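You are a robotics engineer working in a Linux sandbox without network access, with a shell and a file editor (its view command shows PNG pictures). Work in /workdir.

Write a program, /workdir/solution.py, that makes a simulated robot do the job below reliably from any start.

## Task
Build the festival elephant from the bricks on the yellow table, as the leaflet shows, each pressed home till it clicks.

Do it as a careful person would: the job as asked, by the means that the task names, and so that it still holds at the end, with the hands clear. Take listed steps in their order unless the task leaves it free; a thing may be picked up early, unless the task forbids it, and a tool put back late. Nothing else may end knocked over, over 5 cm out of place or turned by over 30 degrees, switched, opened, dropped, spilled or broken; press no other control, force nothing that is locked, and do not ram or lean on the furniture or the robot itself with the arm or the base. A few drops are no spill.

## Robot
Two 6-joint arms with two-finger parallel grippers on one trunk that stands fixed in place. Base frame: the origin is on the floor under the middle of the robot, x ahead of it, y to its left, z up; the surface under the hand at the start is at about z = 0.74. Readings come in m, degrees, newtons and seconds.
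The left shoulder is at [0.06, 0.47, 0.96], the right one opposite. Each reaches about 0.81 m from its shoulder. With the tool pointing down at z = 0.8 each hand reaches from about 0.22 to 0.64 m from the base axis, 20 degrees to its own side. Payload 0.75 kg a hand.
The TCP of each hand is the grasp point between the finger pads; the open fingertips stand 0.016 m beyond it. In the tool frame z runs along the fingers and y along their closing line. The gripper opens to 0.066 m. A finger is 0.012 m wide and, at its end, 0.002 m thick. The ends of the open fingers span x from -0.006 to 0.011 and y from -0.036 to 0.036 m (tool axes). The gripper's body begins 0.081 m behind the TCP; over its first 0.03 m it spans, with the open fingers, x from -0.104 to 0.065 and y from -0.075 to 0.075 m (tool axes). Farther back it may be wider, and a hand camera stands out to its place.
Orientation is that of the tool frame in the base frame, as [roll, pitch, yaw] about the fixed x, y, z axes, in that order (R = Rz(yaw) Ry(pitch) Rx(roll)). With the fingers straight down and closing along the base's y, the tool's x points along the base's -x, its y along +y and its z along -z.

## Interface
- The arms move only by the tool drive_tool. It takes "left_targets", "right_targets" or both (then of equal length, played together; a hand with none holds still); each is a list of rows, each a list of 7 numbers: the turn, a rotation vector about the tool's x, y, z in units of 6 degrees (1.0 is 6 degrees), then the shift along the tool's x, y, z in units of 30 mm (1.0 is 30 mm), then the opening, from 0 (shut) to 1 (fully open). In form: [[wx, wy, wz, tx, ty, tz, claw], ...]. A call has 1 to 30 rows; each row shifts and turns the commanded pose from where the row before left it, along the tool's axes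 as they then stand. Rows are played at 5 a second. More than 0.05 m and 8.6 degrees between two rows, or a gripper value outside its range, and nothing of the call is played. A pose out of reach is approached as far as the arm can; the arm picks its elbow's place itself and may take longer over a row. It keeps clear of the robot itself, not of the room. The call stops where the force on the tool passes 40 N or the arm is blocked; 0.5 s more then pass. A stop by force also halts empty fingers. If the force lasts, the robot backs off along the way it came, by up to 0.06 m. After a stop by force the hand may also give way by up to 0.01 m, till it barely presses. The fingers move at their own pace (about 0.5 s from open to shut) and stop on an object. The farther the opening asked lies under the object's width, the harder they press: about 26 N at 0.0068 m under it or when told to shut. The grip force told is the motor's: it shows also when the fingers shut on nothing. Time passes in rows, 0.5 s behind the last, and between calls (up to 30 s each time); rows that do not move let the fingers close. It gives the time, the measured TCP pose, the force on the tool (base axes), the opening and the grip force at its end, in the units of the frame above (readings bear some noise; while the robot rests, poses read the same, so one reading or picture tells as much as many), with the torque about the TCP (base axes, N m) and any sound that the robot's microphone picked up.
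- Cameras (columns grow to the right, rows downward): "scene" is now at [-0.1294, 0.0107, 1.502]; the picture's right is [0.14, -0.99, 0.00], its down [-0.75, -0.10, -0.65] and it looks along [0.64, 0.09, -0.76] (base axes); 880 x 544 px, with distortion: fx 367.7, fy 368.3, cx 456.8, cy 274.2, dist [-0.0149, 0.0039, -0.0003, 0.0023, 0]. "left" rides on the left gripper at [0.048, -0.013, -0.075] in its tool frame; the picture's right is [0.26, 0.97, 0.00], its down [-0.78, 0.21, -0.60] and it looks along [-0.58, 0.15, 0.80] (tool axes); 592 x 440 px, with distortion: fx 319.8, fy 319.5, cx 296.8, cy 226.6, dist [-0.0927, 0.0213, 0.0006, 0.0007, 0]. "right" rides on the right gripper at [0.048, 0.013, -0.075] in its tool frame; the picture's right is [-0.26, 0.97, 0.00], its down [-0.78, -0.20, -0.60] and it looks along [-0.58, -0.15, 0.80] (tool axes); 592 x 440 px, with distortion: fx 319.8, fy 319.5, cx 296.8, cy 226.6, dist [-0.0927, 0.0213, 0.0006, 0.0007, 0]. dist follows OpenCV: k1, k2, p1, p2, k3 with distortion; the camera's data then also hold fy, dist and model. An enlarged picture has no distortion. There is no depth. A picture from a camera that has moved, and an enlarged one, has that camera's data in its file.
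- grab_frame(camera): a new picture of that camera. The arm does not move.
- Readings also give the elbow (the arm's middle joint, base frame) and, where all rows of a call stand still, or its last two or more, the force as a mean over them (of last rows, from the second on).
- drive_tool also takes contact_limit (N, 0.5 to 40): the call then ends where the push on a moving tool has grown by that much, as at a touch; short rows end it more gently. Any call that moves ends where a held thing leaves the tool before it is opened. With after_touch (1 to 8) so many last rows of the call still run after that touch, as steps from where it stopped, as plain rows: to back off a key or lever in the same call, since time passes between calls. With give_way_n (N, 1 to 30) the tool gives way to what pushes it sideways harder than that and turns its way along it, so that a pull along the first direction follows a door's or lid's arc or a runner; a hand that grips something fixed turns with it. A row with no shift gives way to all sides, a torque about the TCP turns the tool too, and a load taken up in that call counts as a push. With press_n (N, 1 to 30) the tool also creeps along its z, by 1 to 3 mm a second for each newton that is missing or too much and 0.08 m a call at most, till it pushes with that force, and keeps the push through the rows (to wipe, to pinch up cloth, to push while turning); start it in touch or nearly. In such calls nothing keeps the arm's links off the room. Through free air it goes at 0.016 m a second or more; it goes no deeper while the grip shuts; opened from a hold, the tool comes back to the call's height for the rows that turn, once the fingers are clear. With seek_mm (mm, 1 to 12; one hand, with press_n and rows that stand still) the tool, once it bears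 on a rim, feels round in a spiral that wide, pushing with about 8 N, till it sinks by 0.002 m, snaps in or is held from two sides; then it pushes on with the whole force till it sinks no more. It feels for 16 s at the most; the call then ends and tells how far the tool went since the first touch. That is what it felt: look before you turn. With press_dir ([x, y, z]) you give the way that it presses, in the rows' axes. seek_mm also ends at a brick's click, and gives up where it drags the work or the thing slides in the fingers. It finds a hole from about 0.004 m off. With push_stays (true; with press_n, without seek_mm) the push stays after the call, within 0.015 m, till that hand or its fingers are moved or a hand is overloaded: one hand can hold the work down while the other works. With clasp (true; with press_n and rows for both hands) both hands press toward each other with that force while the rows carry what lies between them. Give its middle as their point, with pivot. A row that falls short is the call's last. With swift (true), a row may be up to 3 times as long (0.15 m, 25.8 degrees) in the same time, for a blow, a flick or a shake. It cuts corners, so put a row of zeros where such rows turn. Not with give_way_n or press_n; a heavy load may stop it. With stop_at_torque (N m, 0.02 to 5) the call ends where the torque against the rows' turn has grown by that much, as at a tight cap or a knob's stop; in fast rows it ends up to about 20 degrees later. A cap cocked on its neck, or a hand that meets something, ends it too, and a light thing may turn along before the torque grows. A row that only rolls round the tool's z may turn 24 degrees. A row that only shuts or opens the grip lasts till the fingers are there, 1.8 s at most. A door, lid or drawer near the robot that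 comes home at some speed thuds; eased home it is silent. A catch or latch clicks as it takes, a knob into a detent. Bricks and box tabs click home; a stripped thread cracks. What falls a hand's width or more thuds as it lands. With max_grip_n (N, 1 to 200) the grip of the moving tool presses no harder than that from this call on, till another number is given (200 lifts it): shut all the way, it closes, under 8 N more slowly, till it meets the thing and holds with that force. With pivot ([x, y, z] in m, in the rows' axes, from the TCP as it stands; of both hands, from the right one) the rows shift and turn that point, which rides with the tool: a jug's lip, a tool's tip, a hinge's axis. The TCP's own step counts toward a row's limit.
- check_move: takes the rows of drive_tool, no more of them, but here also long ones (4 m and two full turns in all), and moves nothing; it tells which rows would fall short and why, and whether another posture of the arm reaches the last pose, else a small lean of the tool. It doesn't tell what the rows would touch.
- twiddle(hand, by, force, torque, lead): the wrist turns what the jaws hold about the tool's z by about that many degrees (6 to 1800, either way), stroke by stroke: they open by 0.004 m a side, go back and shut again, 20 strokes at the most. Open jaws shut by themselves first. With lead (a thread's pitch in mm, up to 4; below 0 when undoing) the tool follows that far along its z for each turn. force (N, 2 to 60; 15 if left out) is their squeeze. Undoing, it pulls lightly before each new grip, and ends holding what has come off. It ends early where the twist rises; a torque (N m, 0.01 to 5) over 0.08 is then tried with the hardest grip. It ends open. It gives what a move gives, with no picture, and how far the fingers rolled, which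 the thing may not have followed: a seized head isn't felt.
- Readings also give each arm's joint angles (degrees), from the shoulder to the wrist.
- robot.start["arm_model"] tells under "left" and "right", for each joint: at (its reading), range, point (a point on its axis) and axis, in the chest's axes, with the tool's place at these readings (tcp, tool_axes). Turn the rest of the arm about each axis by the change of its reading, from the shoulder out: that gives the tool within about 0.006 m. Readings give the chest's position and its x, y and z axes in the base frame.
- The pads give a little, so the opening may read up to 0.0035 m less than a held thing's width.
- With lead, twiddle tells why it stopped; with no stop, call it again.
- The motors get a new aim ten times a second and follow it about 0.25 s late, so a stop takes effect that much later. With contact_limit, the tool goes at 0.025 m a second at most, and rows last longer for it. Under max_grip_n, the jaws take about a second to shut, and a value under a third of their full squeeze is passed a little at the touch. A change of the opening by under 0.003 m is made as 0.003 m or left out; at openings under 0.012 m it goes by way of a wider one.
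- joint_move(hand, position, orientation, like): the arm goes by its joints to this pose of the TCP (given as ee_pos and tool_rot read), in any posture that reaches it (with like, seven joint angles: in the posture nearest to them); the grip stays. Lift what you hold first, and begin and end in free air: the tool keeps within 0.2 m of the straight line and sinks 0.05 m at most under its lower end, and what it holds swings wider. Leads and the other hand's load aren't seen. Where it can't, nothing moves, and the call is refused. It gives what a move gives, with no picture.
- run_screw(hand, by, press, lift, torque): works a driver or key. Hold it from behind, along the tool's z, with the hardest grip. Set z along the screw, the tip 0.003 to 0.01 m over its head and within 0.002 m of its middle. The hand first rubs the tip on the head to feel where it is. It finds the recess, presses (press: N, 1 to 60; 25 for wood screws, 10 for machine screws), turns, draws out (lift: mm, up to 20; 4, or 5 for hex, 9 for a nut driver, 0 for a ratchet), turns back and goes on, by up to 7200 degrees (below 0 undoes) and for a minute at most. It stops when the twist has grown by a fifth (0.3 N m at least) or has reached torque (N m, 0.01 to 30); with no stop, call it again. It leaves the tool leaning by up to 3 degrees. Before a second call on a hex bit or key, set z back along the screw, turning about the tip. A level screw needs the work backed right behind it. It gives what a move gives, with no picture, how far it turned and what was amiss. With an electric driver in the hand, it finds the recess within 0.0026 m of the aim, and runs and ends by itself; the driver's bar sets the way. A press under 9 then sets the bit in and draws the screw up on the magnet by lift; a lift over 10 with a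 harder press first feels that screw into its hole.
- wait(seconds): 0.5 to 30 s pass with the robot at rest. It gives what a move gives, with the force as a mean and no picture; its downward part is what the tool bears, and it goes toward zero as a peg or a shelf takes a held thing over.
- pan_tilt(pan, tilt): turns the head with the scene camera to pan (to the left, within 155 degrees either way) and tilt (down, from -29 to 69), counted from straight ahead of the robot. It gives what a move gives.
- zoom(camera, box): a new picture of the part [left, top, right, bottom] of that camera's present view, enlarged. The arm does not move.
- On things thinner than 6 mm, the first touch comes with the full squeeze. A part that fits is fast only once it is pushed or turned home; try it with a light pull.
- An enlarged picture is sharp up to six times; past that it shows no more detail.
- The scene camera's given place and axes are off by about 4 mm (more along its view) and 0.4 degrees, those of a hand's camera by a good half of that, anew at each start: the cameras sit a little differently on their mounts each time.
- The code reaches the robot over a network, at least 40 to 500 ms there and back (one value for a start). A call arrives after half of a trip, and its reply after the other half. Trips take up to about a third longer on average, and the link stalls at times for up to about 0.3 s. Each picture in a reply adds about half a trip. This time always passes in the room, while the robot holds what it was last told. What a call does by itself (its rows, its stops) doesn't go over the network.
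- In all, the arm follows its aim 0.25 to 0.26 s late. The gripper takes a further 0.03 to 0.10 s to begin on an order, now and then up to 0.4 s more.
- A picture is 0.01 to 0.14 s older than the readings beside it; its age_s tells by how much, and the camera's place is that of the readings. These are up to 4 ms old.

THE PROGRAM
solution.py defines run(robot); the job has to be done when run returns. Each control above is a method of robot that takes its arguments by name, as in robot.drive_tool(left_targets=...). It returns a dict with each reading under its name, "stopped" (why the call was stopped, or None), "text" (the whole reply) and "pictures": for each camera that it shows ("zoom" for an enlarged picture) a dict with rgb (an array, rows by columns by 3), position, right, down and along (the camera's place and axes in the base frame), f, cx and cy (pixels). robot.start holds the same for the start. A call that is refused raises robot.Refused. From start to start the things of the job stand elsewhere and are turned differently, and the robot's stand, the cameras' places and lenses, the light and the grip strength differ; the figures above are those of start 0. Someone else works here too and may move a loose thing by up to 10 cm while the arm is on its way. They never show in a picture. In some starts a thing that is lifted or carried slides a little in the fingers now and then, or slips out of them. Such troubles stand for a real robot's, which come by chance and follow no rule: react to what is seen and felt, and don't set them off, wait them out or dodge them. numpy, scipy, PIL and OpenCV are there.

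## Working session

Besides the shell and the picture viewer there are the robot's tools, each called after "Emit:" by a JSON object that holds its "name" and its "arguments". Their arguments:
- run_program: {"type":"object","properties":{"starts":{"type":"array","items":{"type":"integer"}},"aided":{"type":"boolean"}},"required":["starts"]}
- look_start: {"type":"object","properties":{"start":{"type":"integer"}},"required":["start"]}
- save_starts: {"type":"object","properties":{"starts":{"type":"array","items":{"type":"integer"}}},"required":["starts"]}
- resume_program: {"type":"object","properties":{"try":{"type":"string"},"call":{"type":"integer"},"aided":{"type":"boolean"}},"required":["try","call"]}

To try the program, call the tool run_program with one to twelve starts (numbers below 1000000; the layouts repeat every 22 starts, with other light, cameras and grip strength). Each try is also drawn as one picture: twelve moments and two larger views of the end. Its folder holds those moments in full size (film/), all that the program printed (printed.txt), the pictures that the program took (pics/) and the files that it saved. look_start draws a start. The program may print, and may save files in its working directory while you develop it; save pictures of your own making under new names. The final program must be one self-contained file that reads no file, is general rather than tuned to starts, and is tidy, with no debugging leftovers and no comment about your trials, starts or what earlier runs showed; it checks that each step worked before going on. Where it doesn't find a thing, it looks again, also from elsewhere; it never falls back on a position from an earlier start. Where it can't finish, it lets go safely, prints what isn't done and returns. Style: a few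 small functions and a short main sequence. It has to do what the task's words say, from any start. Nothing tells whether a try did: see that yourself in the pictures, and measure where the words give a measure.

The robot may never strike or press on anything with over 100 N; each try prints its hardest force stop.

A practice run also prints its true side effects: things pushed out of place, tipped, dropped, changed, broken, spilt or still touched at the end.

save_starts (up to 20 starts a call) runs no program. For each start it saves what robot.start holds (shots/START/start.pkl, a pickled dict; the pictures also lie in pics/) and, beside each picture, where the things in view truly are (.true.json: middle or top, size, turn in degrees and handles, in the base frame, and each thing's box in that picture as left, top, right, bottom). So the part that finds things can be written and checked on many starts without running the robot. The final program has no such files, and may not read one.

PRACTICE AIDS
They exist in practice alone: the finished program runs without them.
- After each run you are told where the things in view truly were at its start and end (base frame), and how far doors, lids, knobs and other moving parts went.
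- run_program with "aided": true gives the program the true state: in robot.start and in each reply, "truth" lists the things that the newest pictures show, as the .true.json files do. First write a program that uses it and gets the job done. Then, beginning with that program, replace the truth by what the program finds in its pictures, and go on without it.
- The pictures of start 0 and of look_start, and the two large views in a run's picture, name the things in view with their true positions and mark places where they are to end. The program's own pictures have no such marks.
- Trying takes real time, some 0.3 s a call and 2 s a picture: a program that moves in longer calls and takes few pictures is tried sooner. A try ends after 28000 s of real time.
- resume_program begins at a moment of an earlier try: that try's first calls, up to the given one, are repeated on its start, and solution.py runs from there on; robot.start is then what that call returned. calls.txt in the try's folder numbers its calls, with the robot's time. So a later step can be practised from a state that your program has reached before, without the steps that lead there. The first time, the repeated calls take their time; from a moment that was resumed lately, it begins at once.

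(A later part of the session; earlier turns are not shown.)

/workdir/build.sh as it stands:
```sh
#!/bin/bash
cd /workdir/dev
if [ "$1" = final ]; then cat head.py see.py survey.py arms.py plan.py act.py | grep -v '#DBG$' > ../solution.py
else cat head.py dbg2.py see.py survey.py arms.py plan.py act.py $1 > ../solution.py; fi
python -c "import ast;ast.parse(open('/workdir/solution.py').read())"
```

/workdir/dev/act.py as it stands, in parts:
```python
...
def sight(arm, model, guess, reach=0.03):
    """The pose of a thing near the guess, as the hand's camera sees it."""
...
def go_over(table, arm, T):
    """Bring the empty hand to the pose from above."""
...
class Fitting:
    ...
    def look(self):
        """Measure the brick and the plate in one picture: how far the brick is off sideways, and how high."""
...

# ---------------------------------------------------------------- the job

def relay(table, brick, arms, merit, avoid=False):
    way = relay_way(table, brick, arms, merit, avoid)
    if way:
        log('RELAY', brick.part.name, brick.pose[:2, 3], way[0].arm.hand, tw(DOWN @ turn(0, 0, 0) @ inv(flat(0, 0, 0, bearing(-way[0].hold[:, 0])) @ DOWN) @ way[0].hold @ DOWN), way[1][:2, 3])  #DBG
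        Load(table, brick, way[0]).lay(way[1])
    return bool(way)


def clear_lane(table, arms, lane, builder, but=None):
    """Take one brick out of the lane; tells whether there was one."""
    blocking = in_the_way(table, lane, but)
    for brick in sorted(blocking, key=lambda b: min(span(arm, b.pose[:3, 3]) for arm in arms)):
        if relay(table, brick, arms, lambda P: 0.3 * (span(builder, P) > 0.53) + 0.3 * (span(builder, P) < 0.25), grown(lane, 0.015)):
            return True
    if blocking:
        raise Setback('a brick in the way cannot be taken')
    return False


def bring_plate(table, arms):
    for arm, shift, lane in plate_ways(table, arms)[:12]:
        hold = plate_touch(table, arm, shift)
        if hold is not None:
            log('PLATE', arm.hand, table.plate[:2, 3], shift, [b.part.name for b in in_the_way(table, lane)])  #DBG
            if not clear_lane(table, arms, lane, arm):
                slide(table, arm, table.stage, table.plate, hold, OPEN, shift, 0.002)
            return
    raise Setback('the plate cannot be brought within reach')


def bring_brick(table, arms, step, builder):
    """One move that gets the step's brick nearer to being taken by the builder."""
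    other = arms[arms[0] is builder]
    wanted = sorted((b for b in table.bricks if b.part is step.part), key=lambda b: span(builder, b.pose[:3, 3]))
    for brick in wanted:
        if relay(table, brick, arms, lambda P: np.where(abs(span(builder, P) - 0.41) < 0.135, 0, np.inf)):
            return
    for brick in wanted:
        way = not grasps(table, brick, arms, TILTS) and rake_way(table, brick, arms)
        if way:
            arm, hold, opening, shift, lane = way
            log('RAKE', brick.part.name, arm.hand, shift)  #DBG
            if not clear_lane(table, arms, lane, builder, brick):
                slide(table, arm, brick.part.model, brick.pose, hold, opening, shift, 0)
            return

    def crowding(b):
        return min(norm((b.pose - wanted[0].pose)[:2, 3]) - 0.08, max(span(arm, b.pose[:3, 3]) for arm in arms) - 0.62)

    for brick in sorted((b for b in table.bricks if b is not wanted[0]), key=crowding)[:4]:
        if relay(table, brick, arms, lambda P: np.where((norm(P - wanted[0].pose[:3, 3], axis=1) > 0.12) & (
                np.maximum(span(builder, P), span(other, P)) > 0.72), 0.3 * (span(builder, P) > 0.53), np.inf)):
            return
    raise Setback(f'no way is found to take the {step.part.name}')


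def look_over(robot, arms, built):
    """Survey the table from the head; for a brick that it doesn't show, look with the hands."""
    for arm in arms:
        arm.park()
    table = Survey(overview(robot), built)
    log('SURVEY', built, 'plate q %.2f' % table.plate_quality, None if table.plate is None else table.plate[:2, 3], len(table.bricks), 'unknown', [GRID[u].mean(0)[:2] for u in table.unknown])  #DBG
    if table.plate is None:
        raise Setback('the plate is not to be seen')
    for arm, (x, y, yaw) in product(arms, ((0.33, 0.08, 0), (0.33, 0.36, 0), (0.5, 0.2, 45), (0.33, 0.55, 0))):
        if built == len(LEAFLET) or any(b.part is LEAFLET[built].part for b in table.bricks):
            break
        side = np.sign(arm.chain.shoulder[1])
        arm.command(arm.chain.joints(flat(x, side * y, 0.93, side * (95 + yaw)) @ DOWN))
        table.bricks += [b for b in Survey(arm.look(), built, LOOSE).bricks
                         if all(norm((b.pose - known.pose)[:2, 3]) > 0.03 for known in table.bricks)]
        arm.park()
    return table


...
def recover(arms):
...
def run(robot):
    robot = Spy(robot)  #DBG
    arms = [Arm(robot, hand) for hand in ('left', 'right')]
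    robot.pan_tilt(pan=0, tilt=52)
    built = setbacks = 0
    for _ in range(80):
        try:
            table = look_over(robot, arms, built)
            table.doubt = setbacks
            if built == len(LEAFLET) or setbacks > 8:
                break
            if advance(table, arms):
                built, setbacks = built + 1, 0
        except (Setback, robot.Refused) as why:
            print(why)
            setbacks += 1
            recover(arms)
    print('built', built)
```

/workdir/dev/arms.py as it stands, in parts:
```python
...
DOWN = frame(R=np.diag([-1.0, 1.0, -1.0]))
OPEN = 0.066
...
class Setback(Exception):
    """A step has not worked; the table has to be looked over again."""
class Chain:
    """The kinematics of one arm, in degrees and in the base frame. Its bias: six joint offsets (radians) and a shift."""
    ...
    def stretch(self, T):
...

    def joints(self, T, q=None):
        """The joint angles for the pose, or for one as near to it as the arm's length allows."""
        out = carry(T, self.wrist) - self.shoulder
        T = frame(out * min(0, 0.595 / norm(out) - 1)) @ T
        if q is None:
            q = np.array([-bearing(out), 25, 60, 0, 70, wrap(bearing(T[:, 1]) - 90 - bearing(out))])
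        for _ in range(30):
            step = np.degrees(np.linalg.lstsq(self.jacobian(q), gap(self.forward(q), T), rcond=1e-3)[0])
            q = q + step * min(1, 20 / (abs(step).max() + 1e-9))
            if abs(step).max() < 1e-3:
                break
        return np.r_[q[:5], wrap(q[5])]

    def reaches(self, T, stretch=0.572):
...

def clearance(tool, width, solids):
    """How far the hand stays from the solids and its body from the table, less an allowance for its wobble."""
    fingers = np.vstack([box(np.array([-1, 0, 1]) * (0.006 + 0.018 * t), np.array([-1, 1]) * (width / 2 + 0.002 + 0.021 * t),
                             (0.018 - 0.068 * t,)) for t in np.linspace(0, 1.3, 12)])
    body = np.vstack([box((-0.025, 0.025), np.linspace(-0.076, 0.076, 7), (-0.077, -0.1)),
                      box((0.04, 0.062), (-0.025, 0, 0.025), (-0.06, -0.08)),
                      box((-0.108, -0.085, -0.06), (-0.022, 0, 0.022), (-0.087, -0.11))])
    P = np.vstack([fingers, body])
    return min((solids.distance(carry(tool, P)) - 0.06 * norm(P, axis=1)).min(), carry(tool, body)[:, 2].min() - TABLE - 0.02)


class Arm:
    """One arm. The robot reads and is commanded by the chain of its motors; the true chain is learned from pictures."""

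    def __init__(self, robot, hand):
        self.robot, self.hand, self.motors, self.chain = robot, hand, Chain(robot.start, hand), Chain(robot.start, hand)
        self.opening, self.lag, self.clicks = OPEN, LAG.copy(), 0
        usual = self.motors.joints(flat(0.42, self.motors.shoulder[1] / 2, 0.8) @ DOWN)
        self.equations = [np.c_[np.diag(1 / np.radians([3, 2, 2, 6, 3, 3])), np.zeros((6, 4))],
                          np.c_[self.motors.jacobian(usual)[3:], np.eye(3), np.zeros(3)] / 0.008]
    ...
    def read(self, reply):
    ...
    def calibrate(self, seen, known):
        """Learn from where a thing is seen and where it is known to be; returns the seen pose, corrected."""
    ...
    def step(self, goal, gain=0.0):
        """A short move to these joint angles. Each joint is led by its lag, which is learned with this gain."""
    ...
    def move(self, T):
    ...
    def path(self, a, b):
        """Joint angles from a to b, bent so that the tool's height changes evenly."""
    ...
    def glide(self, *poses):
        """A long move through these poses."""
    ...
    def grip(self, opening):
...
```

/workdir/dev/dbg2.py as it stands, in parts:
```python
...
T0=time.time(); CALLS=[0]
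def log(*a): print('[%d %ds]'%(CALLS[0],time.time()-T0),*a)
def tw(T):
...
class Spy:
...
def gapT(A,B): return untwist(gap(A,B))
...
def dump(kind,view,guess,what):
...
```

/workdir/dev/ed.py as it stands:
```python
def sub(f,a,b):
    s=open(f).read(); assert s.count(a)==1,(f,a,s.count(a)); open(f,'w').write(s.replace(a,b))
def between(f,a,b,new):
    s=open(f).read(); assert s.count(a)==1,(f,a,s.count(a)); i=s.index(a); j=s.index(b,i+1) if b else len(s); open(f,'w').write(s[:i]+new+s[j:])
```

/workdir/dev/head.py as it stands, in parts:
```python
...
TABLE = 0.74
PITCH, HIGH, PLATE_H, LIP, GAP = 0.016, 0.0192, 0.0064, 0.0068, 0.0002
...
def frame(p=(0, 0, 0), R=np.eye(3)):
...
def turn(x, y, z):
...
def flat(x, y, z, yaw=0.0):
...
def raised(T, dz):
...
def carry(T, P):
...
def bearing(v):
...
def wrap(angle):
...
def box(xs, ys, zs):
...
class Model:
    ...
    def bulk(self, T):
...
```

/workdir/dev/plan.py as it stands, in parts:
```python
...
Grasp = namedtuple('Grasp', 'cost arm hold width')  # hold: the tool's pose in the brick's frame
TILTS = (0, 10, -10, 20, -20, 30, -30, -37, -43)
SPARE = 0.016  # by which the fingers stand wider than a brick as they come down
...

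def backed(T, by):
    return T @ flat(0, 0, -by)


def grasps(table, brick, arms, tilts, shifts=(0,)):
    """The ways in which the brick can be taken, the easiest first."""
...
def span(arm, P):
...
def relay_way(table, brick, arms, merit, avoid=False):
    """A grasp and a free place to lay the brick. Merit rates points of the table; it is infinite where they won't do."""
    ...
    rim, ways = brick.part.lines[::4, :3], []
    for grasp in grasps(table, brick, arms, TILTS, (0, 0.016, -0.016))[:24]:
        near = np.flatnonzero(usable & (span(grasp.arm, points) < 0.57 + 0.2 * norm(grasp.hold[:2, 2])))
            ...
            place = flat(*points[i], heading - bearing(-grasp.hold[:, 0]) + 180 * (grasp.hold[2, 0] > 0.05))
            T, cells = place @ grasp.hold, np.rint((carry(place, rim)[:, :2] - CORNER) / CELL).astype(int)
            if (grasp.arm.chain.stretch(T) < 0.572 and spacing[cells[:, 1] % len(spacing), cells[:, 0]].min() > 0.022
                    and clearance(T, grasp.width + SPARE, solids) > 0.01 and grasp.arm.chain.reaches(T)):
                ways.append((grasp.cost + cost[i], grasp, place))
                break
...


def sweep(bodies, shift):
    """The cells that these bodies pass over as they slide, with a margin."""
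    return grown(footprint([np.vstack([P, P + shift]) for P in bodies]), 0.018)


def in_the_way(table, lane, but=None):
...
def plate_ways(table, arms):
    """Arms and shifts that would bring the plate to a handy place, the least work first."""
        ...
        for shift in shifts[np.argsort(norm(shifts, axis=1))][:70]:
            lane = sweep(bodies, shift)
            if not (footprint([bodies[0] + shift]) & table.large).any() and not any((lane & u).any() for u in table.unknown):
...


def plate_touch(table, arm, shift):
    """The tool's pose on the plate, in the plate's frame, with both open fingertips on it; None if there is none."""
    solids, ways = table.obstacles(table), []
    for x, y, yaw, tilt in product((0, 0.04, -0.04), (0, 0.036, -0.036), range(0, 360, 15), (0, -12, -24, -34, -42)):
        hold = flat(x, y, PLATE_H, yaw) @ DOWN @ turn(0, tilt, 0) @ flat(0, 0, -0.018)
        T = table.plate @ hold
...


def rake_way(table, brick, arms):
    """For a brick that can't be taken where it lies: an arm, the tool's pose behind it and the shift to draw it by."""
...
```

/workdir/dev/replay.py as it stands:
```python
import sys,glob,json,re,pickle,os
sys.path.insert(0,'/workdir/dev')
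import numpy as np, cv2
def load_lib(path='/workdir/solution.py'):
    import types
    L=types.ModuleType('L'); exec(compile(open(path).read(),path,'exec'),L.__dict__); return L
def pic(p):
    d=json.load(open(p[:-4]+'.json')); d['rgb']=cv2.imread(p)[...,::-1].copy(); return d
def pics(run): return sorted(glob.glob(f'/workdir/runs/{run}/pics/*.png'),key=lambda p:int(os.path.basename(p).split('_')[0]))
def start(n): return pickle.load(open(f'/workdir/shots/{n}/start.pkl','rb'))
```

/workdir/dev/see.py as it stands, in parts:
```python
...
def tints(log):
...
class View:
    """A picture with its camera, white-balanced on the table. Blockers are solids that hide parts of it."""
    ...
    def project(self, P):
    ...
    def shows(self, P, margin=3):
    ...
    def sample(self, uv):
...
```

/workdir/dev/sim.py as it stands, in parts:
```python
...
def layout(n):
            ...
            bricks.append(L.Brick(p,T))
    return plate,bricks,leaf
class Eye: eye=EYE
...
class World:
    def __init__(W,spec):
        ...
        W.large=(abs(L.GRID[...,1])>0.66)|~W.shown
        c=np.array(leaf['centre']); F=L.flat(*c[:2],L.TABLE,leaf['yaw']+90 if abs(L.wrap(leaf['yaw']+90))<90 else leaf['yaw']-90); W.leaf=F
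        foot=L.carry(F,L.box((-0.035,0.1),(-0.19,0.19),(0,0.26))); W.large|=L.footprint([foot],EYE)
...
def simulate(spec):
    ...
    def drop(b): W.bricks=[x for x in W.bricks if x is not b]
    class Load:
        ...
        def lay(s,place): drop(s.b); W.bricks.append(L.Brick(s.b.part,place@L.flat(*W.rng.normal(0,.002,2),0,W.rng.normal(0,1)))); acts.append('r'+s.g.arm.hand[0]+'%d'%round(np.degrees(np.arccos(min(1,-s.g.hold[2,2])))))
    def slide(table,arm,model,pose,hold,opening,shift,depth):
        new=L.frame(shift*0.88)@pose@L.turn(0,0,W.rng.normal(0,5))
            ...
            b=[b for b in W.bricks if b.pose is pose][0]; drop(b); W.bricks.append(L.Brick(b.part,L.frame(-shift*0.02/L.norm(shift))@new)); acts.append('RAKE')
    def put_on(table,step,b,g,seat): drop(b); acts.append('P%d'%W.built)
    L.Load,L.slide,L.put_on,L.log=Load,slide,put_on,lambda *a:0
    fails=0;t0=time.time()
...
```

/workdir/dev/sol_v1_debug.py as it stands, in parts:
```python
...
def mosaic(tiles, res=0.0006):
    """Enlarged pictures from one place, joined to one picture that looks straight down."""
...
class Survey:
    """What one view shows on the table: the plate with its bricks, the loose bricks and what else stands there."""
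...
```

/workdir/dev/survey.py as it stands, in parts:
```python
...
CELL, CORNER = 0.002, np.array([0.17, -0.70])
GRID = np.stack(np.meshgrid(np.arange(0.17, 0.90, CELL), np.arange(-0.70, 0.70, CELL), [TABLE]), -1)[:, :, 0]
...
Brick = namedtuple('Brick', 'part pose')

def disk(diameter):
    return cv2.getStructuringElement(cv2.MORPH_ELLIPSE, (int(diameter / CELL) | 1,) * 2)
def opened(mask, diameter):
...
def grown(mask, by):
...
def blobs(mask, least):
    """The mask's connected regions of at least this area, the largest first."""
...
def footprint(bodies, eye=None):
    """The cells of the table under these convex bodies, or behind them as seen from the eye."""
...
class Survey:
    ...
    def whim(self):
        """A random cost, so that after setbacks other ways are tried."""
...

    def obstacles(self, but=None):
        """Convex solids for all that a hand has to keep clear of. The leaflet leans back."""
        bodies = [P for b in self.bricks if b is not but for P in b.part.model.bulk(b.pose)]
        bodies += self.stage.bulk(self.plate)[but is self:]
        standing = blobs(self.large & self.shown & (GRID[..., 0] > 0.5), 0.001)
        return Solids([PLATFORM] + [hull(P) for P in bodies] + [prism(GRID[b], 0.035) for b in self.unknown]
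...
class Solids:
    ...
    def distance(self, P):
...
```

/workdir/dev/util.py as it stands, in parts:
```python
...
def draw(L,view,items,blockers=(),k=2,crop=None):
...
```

View /workdir/runs/021_start2/film.png

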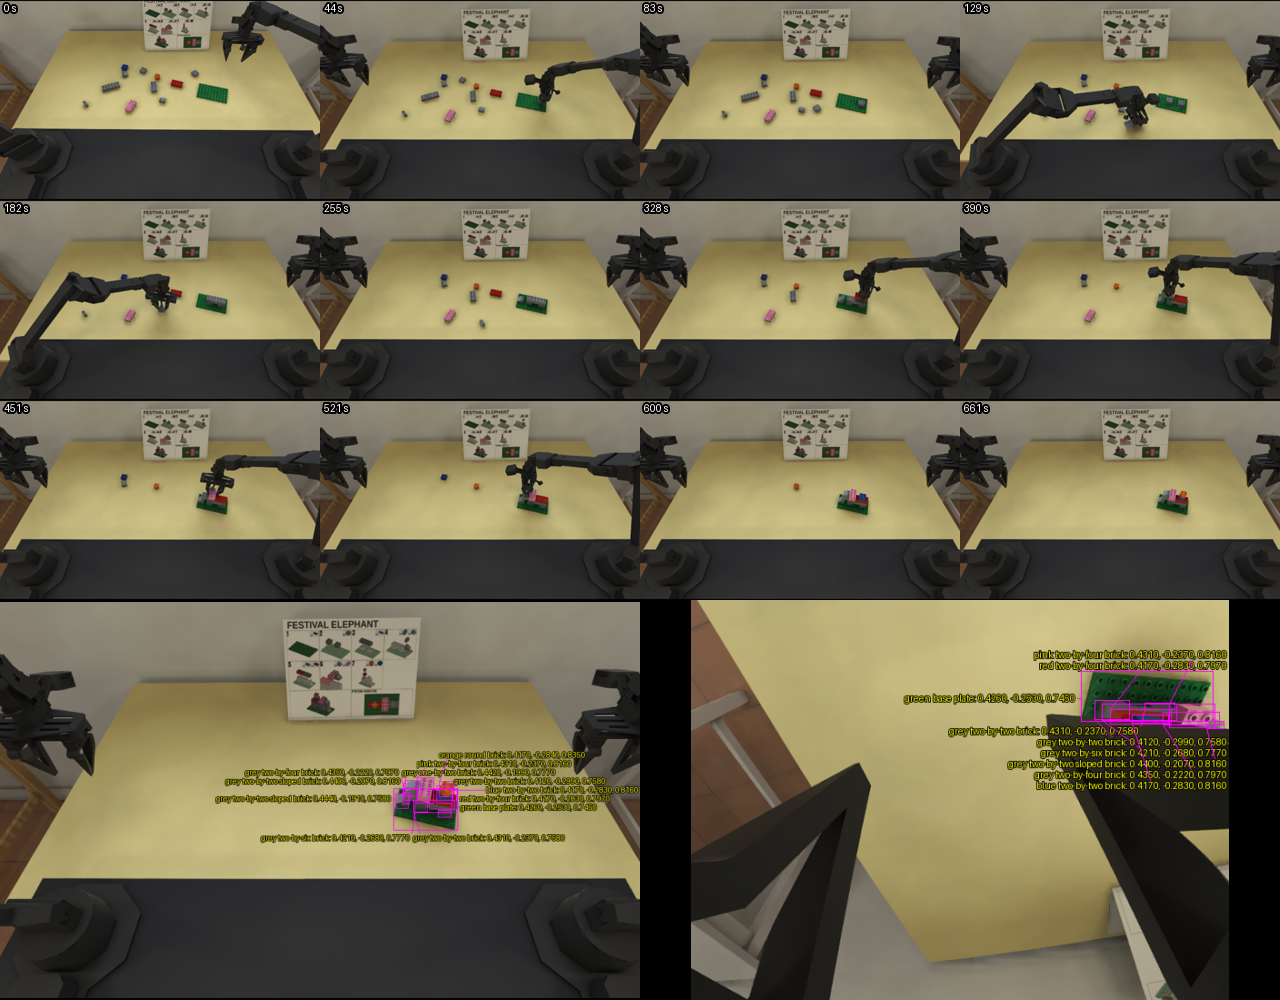

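```bash
cd /workdir; python - <<'E'
import json,glob,numpy as np
for n in range(20):
    th={}
    for f in glob.glob(f'shots/{n}/pics/*.true.json'):
        for t in json.load(open(f))['things']: th[(t['name'],tuple(t['centre']))]=t
    out=[]
    for t in th.values():
        x,y=t['centre'][:2]; s=np.hypot(x-.06,abs(y)-.47)
        rad=np.degrees(np.arctan2(y-np.sign(y)*.47,x-.06))
        if 'plate' in t['name']: out.insert(0,'PL(%.2f,%.2f)s%.2f'%(x,y,s))
        elif s>0.66 or x<0.25: out.append('%s(%.2f,%.2f)s%.3f y%d'%(t['name'].replace('two-by-','').replace(' brick','').replace('grey ',''),x,y,s,(t['yaw']-rad+180)%360-180))
    print(n,len(th),' '.join(out))
E
```

```text
0 12 PL(0.51,0.04)s0.62 two(0.62,0.08)s0.684 y-78
1 12 PL(0.50,-0.26)s0.49
2 12 PL(0.44,-0.25)s0.44
3 12 PL(0.30,0.00)s0.53 two sloped(0.66,0.10)s0.705 y-130 orange round(0.55,0.01)s0.673 y120
4 12 PL(0.39,0.27)s0.38 two(0.64,-0.06)s0.714 y-103 orange round(0.21,-0.00)s0.493 y117
5 12 PL(0.36,0.00)s0.56 pink four(0.64,-0.11)s0.683 y-148
6 12 PL(0.49,0.07)s0.59 two sloped(0.68,0.14)s0.697 y-45
7 12 PL(0.48,-0.02)s0.62 four(0.66,-0.09)s0.710 y141 two sloped(0.64,0.13)s0.677 y101
8 12 PL(0.48,0.04)s0.60 orange round(0.62,-0.07)s0.692 y-45
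9 12 PL(0.65,0.20)s0.65 two sloped(0.58,-0.03)s0.683 y160
10 12 PL(0.52,-0.12)s0.58 two(0.63,-0.07)s0.698 y-38 blue two(0.66,0.09)s0.711 y148 orange round(0.72,-0.20)s0.711 y-109
11 12 PL(0.35,0.07)s0.50 two(0.64,0.12)s0.672 y-98 four(0.57,0.01)s0.690 y79 pink four(0.22,-0.08)s0.421 y26
12 12 PL(0.52,0.19)s0.54
13 12 PL(0.39,-0.07)s0.52 two(0.59,0.00)s0.709 y-98 two(0.70,-0.23)s0.684 y164
14 12 PL(0.51,-0.18)s0.53 two(0.58,-0.04)s0.677 y-59 two sloped(0.64,-0.11)s0.679 y101
15 12 PL(0.41,-0.10)s0.51 two sloped(0.64,0.06)s0.710 y122 four(0.23,-0.19)s0.329 y-96
16 12 PL(0.31,-0.08)s0.46 red four(0.68,0.18)s0.688 y-29
17 12 PL(0.33,0.20)s0.38 orange round(0.54,0.00)s0.670 y-109
18 12 PL(0.48,0.05)s0.59 two(0.61,0.09)s0.665 y-120 two(0.61,0.00)s0.722 y46 two sloped(0.74,0.35)s0.696 y5 pink four(0.69,-0.13)s0.716 y-14
19 12 PL(0.54,-0.04)s0.64 orange round(0.66,-0.10)s0.708 y-125
```

```bash
cd /workdir; python summ.py 017 019 021 | grep -E "RELAY|PLATE|RAKE|==|!!" | cut -c1-170; python - <<'E'
import sys; sys.path.insert(0,'dev')
from replay import *
L=load_lib(); S=start(4)
c=L.Chain(S,'left'); print(c.range, c.shoulder, c.wrist)
E
```

```text
== 017_start1
12 PLATE right [ 0.504 -0.26 ] [-0.034 -0.04 0. ] [] : s95
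   !! the plate is not where it was seen
   !! the plate is not where it was seen
   !! the plate is not where it was seen
   !! the plate is not where it was seen
   !! the plate is not where it was seen
   !! the plate is not where it was seen
413 RELAY grey 2x6 [0.407 0.198] left t0.0 [0.314 0.004] : s86 s87 s86 s86 G
   !! the plate is not where it was seen
531 RELAY grey slope [0.422 0.012] right t-10.0 [ 0.378 -0.028] : s83 s8 s79 s77 s76 G
   !! the plate is not where it was seen
   !! the plate is not where it was seen
   !! the plate is not where it was seen
789 RELAY red 2x4 [ 0.644 -0.214] right t-30.0 [ 0.458 -0.14 ] : s84 s6 s52
   !! the red 2x4 is not where it was seen
810 RELAY red 2x4 [ 0.644 -0.214] right t30.0 [ 0.458 -0.14 ] : s9 s86 s88 s88 G
   !! the plate cannot be made out for sure
   !! the plate cannot be made out for sure
   !! the plate is not where it was seen
   !! the plate is not where it was seen
1084 RELAY pink 2x4 [ 0.635 -0.543] right t-10.0 [ 0.602 -0.524] : s85 s55 s55 s5
   !! the pink 2x4 is not where it was seen
1107 RELAY pink 2x4 [ 0.635 -0.543] right t-10.0 [ 0.602 -0.524] : s85 s54 s54 s5
   !! the pink 2x4 is not where it was seen
1130 RELAY pink 2x4 [ 0.635 -0.543] right t-10.0 [ 0.602 -0.524] : s84 s52 s56 s52 s5
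   !! the pink 2x4 is not where it was seen
1155 RELAY pink 2x4 [ 0.635 -0.543] right t0.0 [ 0.602 -0.524] : s85 s84 s83 s83 s83 G
1232 RELAY grey slope [ 0.557 -0.105] right t-20.0 [ 0.49 -0.14] : s81 s8 s77 s77 s76 G
1320 RELAY blue 2x2 [0.479 0.06 ] left t-10.0 [ 0.378 -0.028] : s89 s85 s84 G
   !! built 11
== 019_start1
12 PLATE right [ 0.504 -0.26 ] [-0.034 -0.04 0. ] [] : s94
130 RELAY grey 2x6 [0.407 0.198] left t0.0 [0.314 0.02 ] : s86 s86 s86 G
201 RELAY grey slope [0.421 0.012] right t-10.0 [ 0.394 -0.028] : s84 s78 s78 G
   !! the plate is not where it was seen
   !! the plate is not where it was seen
   !! the plate is not where it was seen
   !! the plate is not where it was seen
   !! the plate is not where it was seen
   !! the plate is not where it was seen
   !! the plate is not where it was seen
   !! the plate is not where it was seen
   !! the plate is not where it was seen
   !! built 3
== 019_start2
12 RELAY grey 2x2 [ 0.59 -0.165] right t-20.0 [ 0.57 -0.284] : s85 s83 s78 G
78 RELAY grey 2x2 [0.612 0.143] left t-20.0 [ 0.41 -0.06] : s85 s82 s8 s79 G
155 RELAY grey 2x6 [0.484 0.313] left t0.0 [ 0.314 -0.044] : s88 s86 s86 G
225 RELAY grey slope [0.399 0.023] left t0.0 [ 0.362 -0.012] : s8 s81 s79 G
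289 RELAY grey 1x2 [0.369 0.426] left t0.0 [0.314 0.02 ] : s8 s8 s72 G
360 RELAY red 2x4 [ 0.508 -0.056] right t-10.0 [ 0.458 -0.092] : s9 s87 s85 G
439 RELAY grey 2x4 [0.484 0.074] left t-10.0 [ 0.394 -0.028] : s85 s83 s81 G
   !! the right hand was stopped: stopped in row 1 (right hand): the force on the tool passed its limit at 73 N (the readings are from after the stop); the commanded pose
   !! the grey 2x4 is not to be seen <unk  [([ 0.443, -0.016])]>
   !! the grey 2x4 is not to be seen <unk  [([ 0.443, -0.016])]>
   !! the grey 2x4 is not to be seen <unk  [([ 0.443, -0.016])]>
   !! the grey 2x4 is not to be seen <unk  [([ 0.443, -0.016])]>
   !! the grey 2x4 is not to be seen <unk  [([ 0.443, -0.016])]>
   !! the grey 2x4 is not to be seen <unk  [([ 0.443, -0.016])]>
   !! the grey 2x4 is not to be seen <unk  [([ 0.443, -0.016])]>
   !! the grey 2x4 is not to be seen <unk  [([ 0.443, -0.016])]>
   !! built 6
== 021_start2
12 RELAY grey 2x2 [ 0.59 -0.165] right t-20.0 [ 0.57 -0.284] : s85 s83 s79 G
75 RELAY grey 2x2 [0.612 0.143] left t-20.0 [ 0.41 -0.06] : s83 s81 s79 s79 s8 s79 G
144 RELAY grey 2x6 [0.484 0.313] left t0.0 [ 0.314 -0.044] : s85 s86 s87 G
212 RELAY grey slope [0.399 0.023] left t0.0 [ 0.362 -0.012] : s8 s8 s78 G
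277 RELAY grey 1x2 [0.369 0.426] left t0.0 [0.314 0.02 ] : s8 s8 s73 G
339 RELAY red 2x4 [ 0.508 -0.056] right t-10.0 [ 0.458 -0.092] : s88 s86 s84 s84 s84 s83 G
419 RELAY grey 2x4 [0.484 0.074] left t-10.0 [ 0.394 -0.028] : s84 s83 s79 G
492 RELAY pink 2x4 [0.356 0.186] left t0.0 [0.314 0.02 ] : s83 s83 s82 G
564 RELAY grey slope [0.581 0.249] left t0.0 [ 0.362 -0.012] : s72 s73 s73 G
637 RELAY blue 2x2 [0.638 0.258] left t-10.0 [ 0.394 -0.028] : s88 s85 s83 G
714 RELAY orange round [0.561 0.056] left t-30.0 [ 0.442 -0.076] : s74 s76 s75 G
   !! built 11
== 021_start4
   !! the plate is not to be seen
   !! the plate is not to be seen
   !! the plate is not to be seen
   !! the plate is not to be seen
   !! the plate is not to be seen
   !! the plate is not to be seen
   !! the plate is not to be seen
   !! the plate is not to be seen
   !! the plate is not to be seen
   !! the plate is not to be seen
   !! the plate is not to be seen
   !! the plate is not to be seen
   !! the plate is not to be seen
   !! the plate is not to be seen
   !! the plate is not to be seen
   !! the plate is not to be seen
   !! the plate is not to be seen
   !! the plate is not to be seen
   !! the plate is not to be seen
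   !! the plate is not to be seen
   !! the plate is not to be seen
   !! the plate is not to be seen
   !! the plate is not to be seen
   !! the plate is not to be seen
   !! the plate is not to be seen
   !! the plate is not to be seen
   !! the plate is not to be seen
   !! the plate is not to be seen
   !! the plate is not to be seen
   !! the plate is not to be seen
   !! the plate is not to be seen
   !! the plate is not to be seen
   !! the plate is not to be seen
   !! the plate is not to be seen
   !! the plate is not to be seen
   !! the plate is not to be seen
   !! the plate is not to be seen
   !! the plate is not to be seen
   !! the plate is not to be seen
   !! the plate is not to be seen
   !! the plate is not to be seen
   !! the plate is not to be seen
   !! the plate is not to be seen
   !! the plate is not to be seen
   !! the plate is not to be seen
   !! the plate is not to be seen
   !! the plate is not to be seen
   !! the plate is not to be seen
   !! the plate is not to be seen
   !! the plate is not to be seen
   !! the plate is not to be seen
   !! the plate is not to be seen
   !! the plate is not to be seen
   !! the plate is not to be seen
   !! the plate is not to be seen
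   !! the plate is not to be seen
   !! the plate is not to be seen
   !! the plate is not to be seen
   !! the plate is not to be seen
   !! the plate is not to be seen
   !! the plate is not to be seen
   !! the plate is not to be seen
   !! the plate is not to be seen
   !! the plate is not to be seen
   !! the plate is not to be seen
   !! the plate is not to be seen
   !! the plate is not to be seen
   !! the plate is not to be seen
   !! the plate is not to be seen
   !! the plate is not to be seen
   !! the plate is not to be seen
   !! the plate is not to be seen
   !! the plate is not to be seen
   !! the plate is not to be seen
   !! the plate is not to be seen
   !! the plate is not to be seen
   !! the plate is not to be seen
   !! the plate is not to be seen
   !! the plate is not to be seen
   !! built 1
[[-175.  175.]
 [-104.   70.]
 [   2.  178.]
 [-175.  175.]
 [-105.  126.]
 [-175.  175.]] [0.06 0.47 0.96] [-0.   0.  -0.2]
```

```bash
cd /workdir/dev; python - <<'E'
from ed import *
between('arms.py','def clearance(','class Arm:','''def hand_points(width):
    """Points on the fingers and points on the rest of the hand, in the tool's frame."""
    fingers = [box(np.array([-1, 0, 1]) * (0.006 + 0.018 * t), np.array([-1, 1]) * (width / 2 + 0.002 + 0.021 * t),
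                   (0.018 - 0.068 * t,)) for t in np.linspace(0, 1.3, 12)]
    body = [box((-0.025, 0.025), np.linspace(-0.076, 0.076, 7), (-0.077, -0.1)),
            box((0.04, 0.062), (-0.025, 0, 0.025), (-0.065, -0.085)),
            box((-0.108, -0.085, -0.06), (-0.022, 0, 0.022), (-0.087, -0.11)),
            box((-0.035, 0.035), (-0.03, 0, 0.03), (-0.13, -0.16, -0.2))]
    return np.vstack(fingers), np.vstack(body)


def clearance(tool, width, solids):
    """How far the hand stays from the solids and its body from the table, less an allowance for its wobble."""
    fingers, body = hand_points(width)
    P = np.vstack([fingers, body])
    return min((solids.distance(carry(tool, P)) - 0.06 * norm(P, axis=1)).min(), carry(tool, body)[:, 2].min() - TABLE - 0.01)


''')
sub('survey.py','''    def obstacles(self, but=None):
        """Convex solids for all that a hand has to keep clear of. The leaflet leans back."""
        bodies = [P for b in self.bricks if b is not but for P in b.part.model.bulk(b.pose)]
        bodies += self.stage.bulk(self.plate)[but is self:]
''','''    def obstacles(self, *but):
        """Convex solids for all that a hand has to keep clear of, but these bricks or the plate. The leaflet leans back."""
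        bodies = [P for b in self.bricks if not any(b is x for x in but) for P in b.part.model.bulk(b.pose)]
        bodies += self.stage.bulk(self.plate)[any(x is self.plate for x in but):]
''')
sub('plan.py','table.obstacles(table), []','table.obstacles(table.plate), []')
sub('plan.py','TILTS = (0, 10, -10, 20, -20, 30, -30, -37, -43)','Tug = namedtuple(\'Tug\', \'arm hold opening shut shift\')  # shut: whether the fingers close on the thing\nTILTS = (0, 10, -10, 20, -20, 30, -30, -37)')
between('plan.py','def rake_way(',None,'''def tug_holds(part):
    """Holds for drawing a brick along, with their cost: pinched low, even askew, or hooked over its far edge."""
    fold = 2 if part.half[0] > 0.02 else 4
    for yaw, tilt in product(range(0, 360, 10), (0, -25, -40, -50)):
        lean = DOWN @ turn(0, tilt, 0) @ flat(0, 0, -0.012)
        skew = abs(wrap(yaw * fold)) / fold * (part.form != 'round')
        if skew <= 30:
            for x in np.unique(np.array([-1, 0, 1]) * max(0, part.half[0] - 0.016)):
                yield skew / 30 - tilt / 50 + abs(x) / 0.1, flat(x, 0, 0.012, yaw) @ lean, OPEN, True
        elif skew >= 60 and tilt <= -40:
            depth = part.half[1] / np.sin(np.radians(skew)) + 0.008
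            yield 4.5 - skew / 30, turn(0, 0, yaw) @ flat(depth, 0, 0.02) @ lean, 0.02, False


def tug_way(table, brick, arms):
    """For a brick that can't be lifted where it lies: a way to draw it off, and the lane that has to be free for that."""
    solids, spacing, holds, ways = table.obstacles(*table.bricks), table.spacing(brick), [], []
    for arm, (cost, hold, opening, shut) in product(arms, tug_holds(brick.part)):
        T = brick.pose @ hold
        if arm.chain.reaches(T, 0.588) and clearance(T, opening, solids) > 0:
            holds.append((cost + 40 * max(0, arm.chain.stretch(T) - 0.56) + 3 * table.whim(), arm, hold, opening, shut))
    for cost, arm, hold, opening, shut in sorted(holds, key=lambda h: h[0])[:40]:
        T = brick.pose @ hold
        fingers, body = (carry(T, P) for P in hand_points(opening))
        low = [P[P[:, 2] < TABLE + 0.035] for P in (fingers, body)] + brick.part.model.bulk(brick.pose)
        for yaw in (0, 35, -35, 70, -70) if shut else (0,):
            shift = turn(0, 0, bearing(T[:, 0]) + yaw)[:3, 0] * 0.06
            end, lane = brick.pose[:3, 3] + shift, sweep([P for P in low if len(P)], shift, 0.007)
            if end[0] > 0.24 and arm.chain.reaches(frame(shift) @ T) and clearance(frame(shift) @ T, opening, solids) > 0:
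                lack = max(0, span(arm, end) - 0.6) + max(0, 0.05 - spacing[cell(end)])
                ways.append((cost + 25 * lack + 1.5 * len(in_the_way(table, lane, brick)), Tug(arm, hold, opening, shut, shift), lane))
    return min(ways, key=lambda way: way[0])[1:] if ways else None
''')
sub('plan.py','''def sweep(bodies, shift):
    """The cells that these bodies pass over as they slide, with a margin."""
    return grown(footprint([np.vstack([P, P + shift]) for P in bodies]), 0.018)
''','''def sweep(bodies, shift, margin):
    """The cells that these bodies pass over as they slide."""
    return grown(footprint([np.vstack([P, P + shift]) for P in bodies]), margin)
''')
sub('plan.py','lane = sweep(bodies, shift)','lane = sweep(bodies, shift, 0.018)')
sub('plan.py','''            T, cells = place @ grasp.hold, np.rint((carry(place, rim)[:, :2] - CORNER) / CELL).astype(int)
            if (grasp.arm.chain.stretch(T) < 0.572 and spacing[cells[:, 1] % len(spacing), cells[:, 0]].min() > 0.022
''','''            T = place @ grasp.hold
            if (grasp.arm.chain.stretch(T) < 0.572 and spacing[cell(carry(place, rim))].min() > 0.022
''')
sub('survey.py','''def disk(diameter):''','''def cell(P):
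    """The rows and columns of the table's cells under these points."""
    return tuple(np.clip(np.rint((P[..., :2] - CORNER) / CELL).astype(int), 0, np.array(GRID.shape[1::-1]) - 1).T[::-1])


def disk(diameter):''')

between('act.py','def slide(','# ---------------------------------------------------------------- the job','''def draw(table, model, pose, tug):
    """Set the fingertips on a thing, or round it, and draw it along the table."""
    arm, hold = tug.arm, tug.hold
    view = backed(pose @ hold @ turn(0, max(0, lean(hold) - 20), 0), 0.08)
    go_over(table, arm, arm.chain.within(view, 0.56))
    pose = arm.calibrate(sight(arm, model, pose, 0.035), pose)
    T, arm.opening = pose @ hold, tug.opening
    arm.glide(raised(T, 0.035))
    arm.move(raised(T, 0.008))
    arm.move(T)
    log('set', tw(gapT(T, arm.pose)), arm.force)  #DBG
    arm.look() if EXTRA else 0  #DBG
    if tug.shut:
        arm.grip(0)
        log('shut', arm.width)  #DBG
        arm.look() if EXTRA else 0  #DBG
    arm.glide(*[frame(tug.shift * t) @ T for t in np.linspace(0, 1, int(norm(tug.shift) / 0.03) + 2)[1:]])
    log('slid', tw(gapT(frame(tug.shift) @ T, arm.pose)), arm.force)  #DBG
    arm.look() if EXTRA else 0  #DBG
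    arm.grip(tug.opening)
    arm.glide(raised(arm.pose, 0.05))
    arm.grip(OPEN)


''')
between('act.py','def relay(','def look_over(','''def relay(table, brick, arms, merit, avoid=False):
    """Lay the brick on a place of merit; tells whether a way was found."""
    way = relay_way(table, brick, arms, merit, avoid)
    if way:
        log('RELAY', brick.part.name, brick.pose[:2, 3], way[0].arm.hand, 't%d' % lean(way[0].hold), way[1][:2, 3])  #DBG
        Load(table, brick, way[0]).lay(way[1])
    return bool(way)


def loosen(table, brick, arms, builder, avoid=False, depth=2):
    """Draw a brick that can't be lifted to a better place, or clear the way for that; tells whether a way was found."""
    way = not grasps(table, brick, arms, TILTS, SHIFTS) and tug_way(table, brick, arms)
    if not way:
        return False
    tug, lane = way
    if blocking := in_the_way(table, lane, brick):
        return depth > 0 and clear_away(table, blocking, arms, builder, lane | avoid, depth - 1)
    log('TUG', brick.part.name, brick.pose[:2, 3], tug.arm.hand, 't%d' % lean(tug.hold), 'yaw %d' % bearing(tug.hold[:, 0]), tug.shut, tug.shift[:2])  #DBG
    draw(table, brick.part.model, brick.pose, tug)
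    return True


def clear_away(table, bricks, arms, builder, lane, depth=2):
    """One move that gets one of these bricks out of the lane; tells whether a way was found."""
    bricks = sorted(bricks, key=lambda b: min(span(arm, b.pose[:3, 3]) for arm in arms))

    def merit(P):
        return 0.3 * (abs(span(builder, P) - 0.39) > 0.14)

    return (any(relay(table, b, arms, merit, grown(lane, 0.015)) for b in bricks)
            or any(loosen(table, b, arms, builder, lane, depth) for b in bricks))


def bring_plate(table, arms):
    """One move that gets the plate to a place that is handy for one arm."""
    for arm, shift, lane in plate_ways(table, arms)[:30]:
        hold, blocking = plate_touch(table, arm, shift), in_the_way(table, lane)
        if hold is not None and not blocking:
            log('PLATE', arm.hand, table.plate[:2, 3], 't%d' % lean(hold), shift[:2])  #DBG
            return draw(table, table.stage, table.plate, Tug(arm, hold, OPEN, False, shift))
        if hold is not None and clear_away(table, blocking, arms, arm, lane):
            return
    raise Setback('the plate cannot be brought within reach')


def bring_brick(table, arms, part, builder):
    """One move that gets such a brick nearer to being taken by the builder."""
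    wanted = sorted((b for b in table.bricks if b.part is part), key=lambda b: span(builder, b.pose[:3, 3]))
    shared = np.maximum(*(span(arm, GRID) for arm in arms)) < 0.62
    if not (any(relay(table, b, arms, lambda P: np.where(abs(span(builder, P) - 0.41) < 0.135, 0, np.inf)) for b in wanted)
            or any(loosen(table, b, arms, builder) for b in wanted)
            or clear_away(table, in_the_way(table, shared, wanted[0]), arms, builder, shared)):
        raise Setback(f'no way is found to take the {part.name}')


''')
sub('act.py','bring_brick(table, arms, step, builder)\n','bring_brick(table, arms, step.part, builder)\n')
sub('plan.py','''def backed(T, by):''','''def lean(T):
    return np.degrees(np.arccos(np.clip(-T[2, 2], -1, 1)))


def backed(T, by):''')
sub('plan.py','TILTS = (0, 10, -10, 20, -20, 30, -30, -37)','TILTS, SHIFTS = (0, 10, -10, 20, -20, 30, -30, -37), (0, 0.016, -0.016)')
sub('plan.py','grasps(table, brick, arms, TILTS, (0, 0.016, -0.016))','grasps(table, brick, arms, TILTS, SHIFTS)')
sub('plan.py','hold = flat(x, y, PLATE_H, yaw) @ DOWN','hold = flat(x, y, PLATE_H - 0.002, yaw) @ DOWN')
sub('arms.py','''    def joints(self, T, q=None):
        """The joint angles for the pose, or for one as near to it as the arm's length allows."""
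        out = carry(T, self.wrist) - self.shoulder
        T = frame(out * min(0, 0.595 / norm(out) - 1)) @ T
        if q is None:
''','''    def within(self, T, stretch):
        out = carry(T, self.wrist) - self.shoulder
        return frame(out * min(0, stretch / norm(out) - 1)) @ T

    def joints(self, T, q=None):
        """The joint angles for the pose, or for one as near to it as the arm's length allows."""
        T = self.within(T, 0.595)
        if q is None:
            out = carry(T, self.wrist) - self.shoulder
''')
s=open('dbg2.py').read()
s=s.replace("def log(*a): print('[%d %ds]'%(CALLS[0],time.time()-T0),*a)","EXTRA=False\ndef log(*a):\n    with open('log.txt','a') as f: print('[%d %ds]'%(CALLS[0],time.time()-T0),*a,file=f)")
open('dbg2.py','w').write(s)
sub('act.py',"            print(why)\n","            print(why)\n            log('!!', why)  #DBG\n")
# sim
sub('sim.py',"    return plate,bricks,leaf","    return plate,bricks,pickle.load(open('/workdir/dev/leaf.pkl','rb'))[n]")
between('sim.py',"    def slide(","    def put_on(",'''    def draw(table,model,pose,tug):
        new=L.frame(tug.shift*0.88)@pose@L.turn(0,0,W.rng.normal(0,5))
        if model.main is L.PLATE: W.plate=new; acts.append('PLATE%d'%(100*L.norm(tug.shift)))
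        else:
            b=[b for b in W.bricks if b.pose is pose][0]; drop(b); W.bricks.append(L.Brick(b.part,new)); acts.append(('TUG' if tug.shut else 'HOOK')+'%d'%L.lean(tug.hold))
''')
sub('sim.py','L.Load,L.slide,L.put_on,L.log=Load,slide,','L.Load,L.draw,L.put_on,L.log=Load,draw,')
E
cd ..; ./build.sh; python - <<'E'
import sys; sys.path.insert(0,'dev')
from replay import *
from util import sheet
L=load_lib(); out={}; ims=[]
for n in range(20):
    S=start(n); v=L.View(S['pictures']['scene'],[L.PLATFORM])
    lg=v.sample(v.project(L.GRID)); t=L.tints(lg)
    m=L.opened((t!=0)&(lg.mean(2)>4.3)&(L.GRID[...,0]>0.65)&(L.GRID[...,0]<0.88)&v.shows(L.GRID)&(abs(L.GRID[...,1])<0.6),0.03)
    b=L.blobs(m,0.002)
    if b:
        P=L.GRID[b[0]]; x=np.percentile(P[:,0],3); y=(P[:,1].min()+P[:,1].max())/2
    else: x,y=0.8,0
    out[n]=dict(centre=[x+0.035,y],yaw=-90); print(n,round(x,3),round(y,3),round(np.ptp(P[:,1]),3))
pickle.dump(out,open('dev/leaf.pkl','wb'))
E
```

```text
0 0.808 -0.005 0.066
1 0.73 -0.096 0.16
2 0.8 0 0.16
3 0.8 0.084 0.16
4 0.662 -0.4 0.224
5 0.836 0.559 0.078
6 0.794 -0.021 0.094
7 0.794 0.093 0.122
8 0.75 0.133 0.158
9 0.774 0.114 0.12
10 0.8 0 0.12
11 0.72 -0.455 0.182
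12 0.756 0.179 0.166
13 0.734 0.094 0.148
14 0.8 0 0.148
15 0.8 0 0.148
16 0.786 0.092 0.22
17 0.656 -0.406 0.34
18 0.794 -0.153 0.058
19 0.8 0 0.058
```

```bash
cd /workdir; python - <<'E'
import sys; sys.path.insert(0,'dev')
from replay import *
L=load_lib(); out={}
for n in range(10):
    d=pickle.load(open(f'runs/015_start{n}/survey.pkl','rb'))
    tiles=d['tiles'] if isinstance(d,dict) else d[0]
    s=L.Survey(L.mosaic(tiles),0)
    P=L.GRID[L.blobs(s.large&s.shown&(L.GRID[...,0]>0.5)&(abs(L.GRID[...,1])<0.6),0.001)[0]]
    x=P[:,0].min(); y=(P[:,1].min()+P[:,1].max())/2
    out[n]=dict(centre=[x+0.035,y],yaw=-90); print(n,round(x,3),round(y,3),round(np.ptp(P[:,1]),3),len(s.bricks),len(s.unknown), [round(L.bearing(b.pose[:,0])) for b in s.bricks if 'slope' in b.part.name],[t['yaw'] for t in (d['truth'] if isinstance(d,dict) else d[1]) if 'slope' in t['name']] )
for n in range(10,20): out[n]=dict(centre=[0.82,0.0],yaw=-90)
pickle.dump(out,open('dev/leaf.pkl','wb'))
E
```

```text
0 0.758 0.039 0.45 11 1 [-82, -20] [-82.0, -21.0]
1 0.704 -0.138 0.476 11 0 [-134, -97] [-134.0, -98.0]
2 0.812 -0.065 0.442 11 0 [-69, -11] [-70.0, -11.0]
3 0.778 0.049 0.442 11 0 [-162, 53] [-162.0, 53.0]
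4 0.718 0.241 0.47 10 0 [110, 12] [12.0, 110.0]
5 0.714 0.124 0.46 11 0 [-108, 48] [49.0, -108.0]
6 0.744 -0.066 0.456 11 0 [163, -74] [-74.0, 163.0]
7 0.75 0.072 0.448 11 0 [-179, 71] [-180.0, 71.0]
8 0.692 0.086 0.464 11 1 [148, 114] [115.0, 148.0]
9 0.732 0.093 0.446 11 1 [-159, 171] [172.0, -159.0]
```

```bash
cd /workdir/dev; python - <<'E'
from ed import *
sub('sim.py',"        c=np.array(leaf['centre']); F=","        c=np.array(leaf['centre']) if n<10 else np.r_[max(b.pose[0,3] for b in W.bricks)+0.1,np.mean([b.pose[1,3] for b in W.bricks])]; F=")
E
(python sim.py 0 1 2 3 4 5 6 7 8 9 > /tmp/a.txt 2>&1 & python sim.py 10 11 12 13 14 15 16 17 18 19 > /tmp/b.txt 2>&1; wait); cat /tmp/a.txt /tmp/b.txt
```

```text
0 OK 21 5s PLATE18
1 OK 16 1s 
2 OK 22 2s 
3 OK 26 6s PLATE22 HOOK39 TUG24 TUG25 TUG50 TUG39
4 OK 17 2s TUG39
5 OK 21 4s PLATE21
6 OK 22 3s PLATE15 TUG39
7 OK 23 5s PLATE22 TUG50 TUG39 TUG24 TUG24
8 OK 20 4s PLATE17 TUG39
9 OK 19 3s PLATE22
10 OK 25 5s PLATE13 TUG40 TUG39 TUG39
11 OK 21 5s PLATE15 HOOK39
12 OK 20 7s PLATE9 TUG50 TUG25 TUG0 TUG39 TUG24
13 OK 22 4s PLATE12 TUG39
14 OK 25 8s PLATE8 TUG39 TUG39 TUG24 TUG24 TUG24
15 OK 21 3s PLATE9 TUG39 TUG39
16 OK 24 4s PLATE14 TUG39
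17 OK 18 3s 
18 OK 23 4s PLATE17 TUG50 TUG40 TUG39
19 OK 23 5s PLATE20 TUG0 TUG39
```

```bash
cd /workdir; cat > dev/r3.py <<'E'

EXTRA=True
def run(robot):
    robot=Spy(robot)
    arms=[Arm(robot,h) for h in ('left','right')]
    robot.pan_tilt(pan=0,tilt=52)
    for k in range(5):
        table=look_over(robot,arms,0)
        far=sorted(table.bricks,key=lambda b:-min(span(a,b.pose[:3,3]) for a in arms))[:4]
        log('far',[(b.part.name,b.pose[:2,3].round(3).tolist(),round(bearing(b.pose[:,0]))) for b in far])
        if k==4: break
        for b in far:
            try:
                if loosen(table,b,arms,arms[0]): break
            except Setback as e:
                log('!!',e); recover(arms); break
        else: break
E
./build.sh r3.py; cat > summ.py <<'E'
import sys,re,glob
for f in [g for r in sys.argv[1:] for g in sorted(glob.glob(f'/workdir/runs/{r}*/log.txt'))]:
    print('==',f.split('/')[3]); out=[]
    for l in open(f):
        m=re.match(r'\[(\d+) (\d+)s\] (.*)',l.rstrip())
        if not m: continue
        t=m.group(3)
        if t.startswith('!!'): out.append('\n   '+m.group(1)+' '+t[:130])
        elif t.startswith(('PUT','RELAY','PLATE','TUG','TIP','FALLEN','NUDGE','THUMB')): out.append('\n'+m.group(1)+' '+re.sub(r'\s+',' ',t).replace('grey ','').replace('0.','.').replace('[ ','[')[:70]+':')
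        elif t.startswith('SURVEY') and 'array' in t: out.append(' <unk'+re.sub(r'[^\d.,-]','',t.split('unknown')[1])+'>')
        elif t.startswith('sight'): out.append(' s'+t.split('(')[0].split()[-1][2:])
        elif t.startswith('  q '): out.append('.')
        elif t.startswith('lowered'): out.append('L')
        elif t.startswith('press'): out.append('p')
        elif t.startswith('JAM'): out.append('JAM')
        elif t.startswith('HEARD'): out.append('*' if 'click' in t else '<'+t+'>')
        elif t.startswith('gripped'): out.append(' G')
    print(''.join(out))
E
```

```text
(no output)
```

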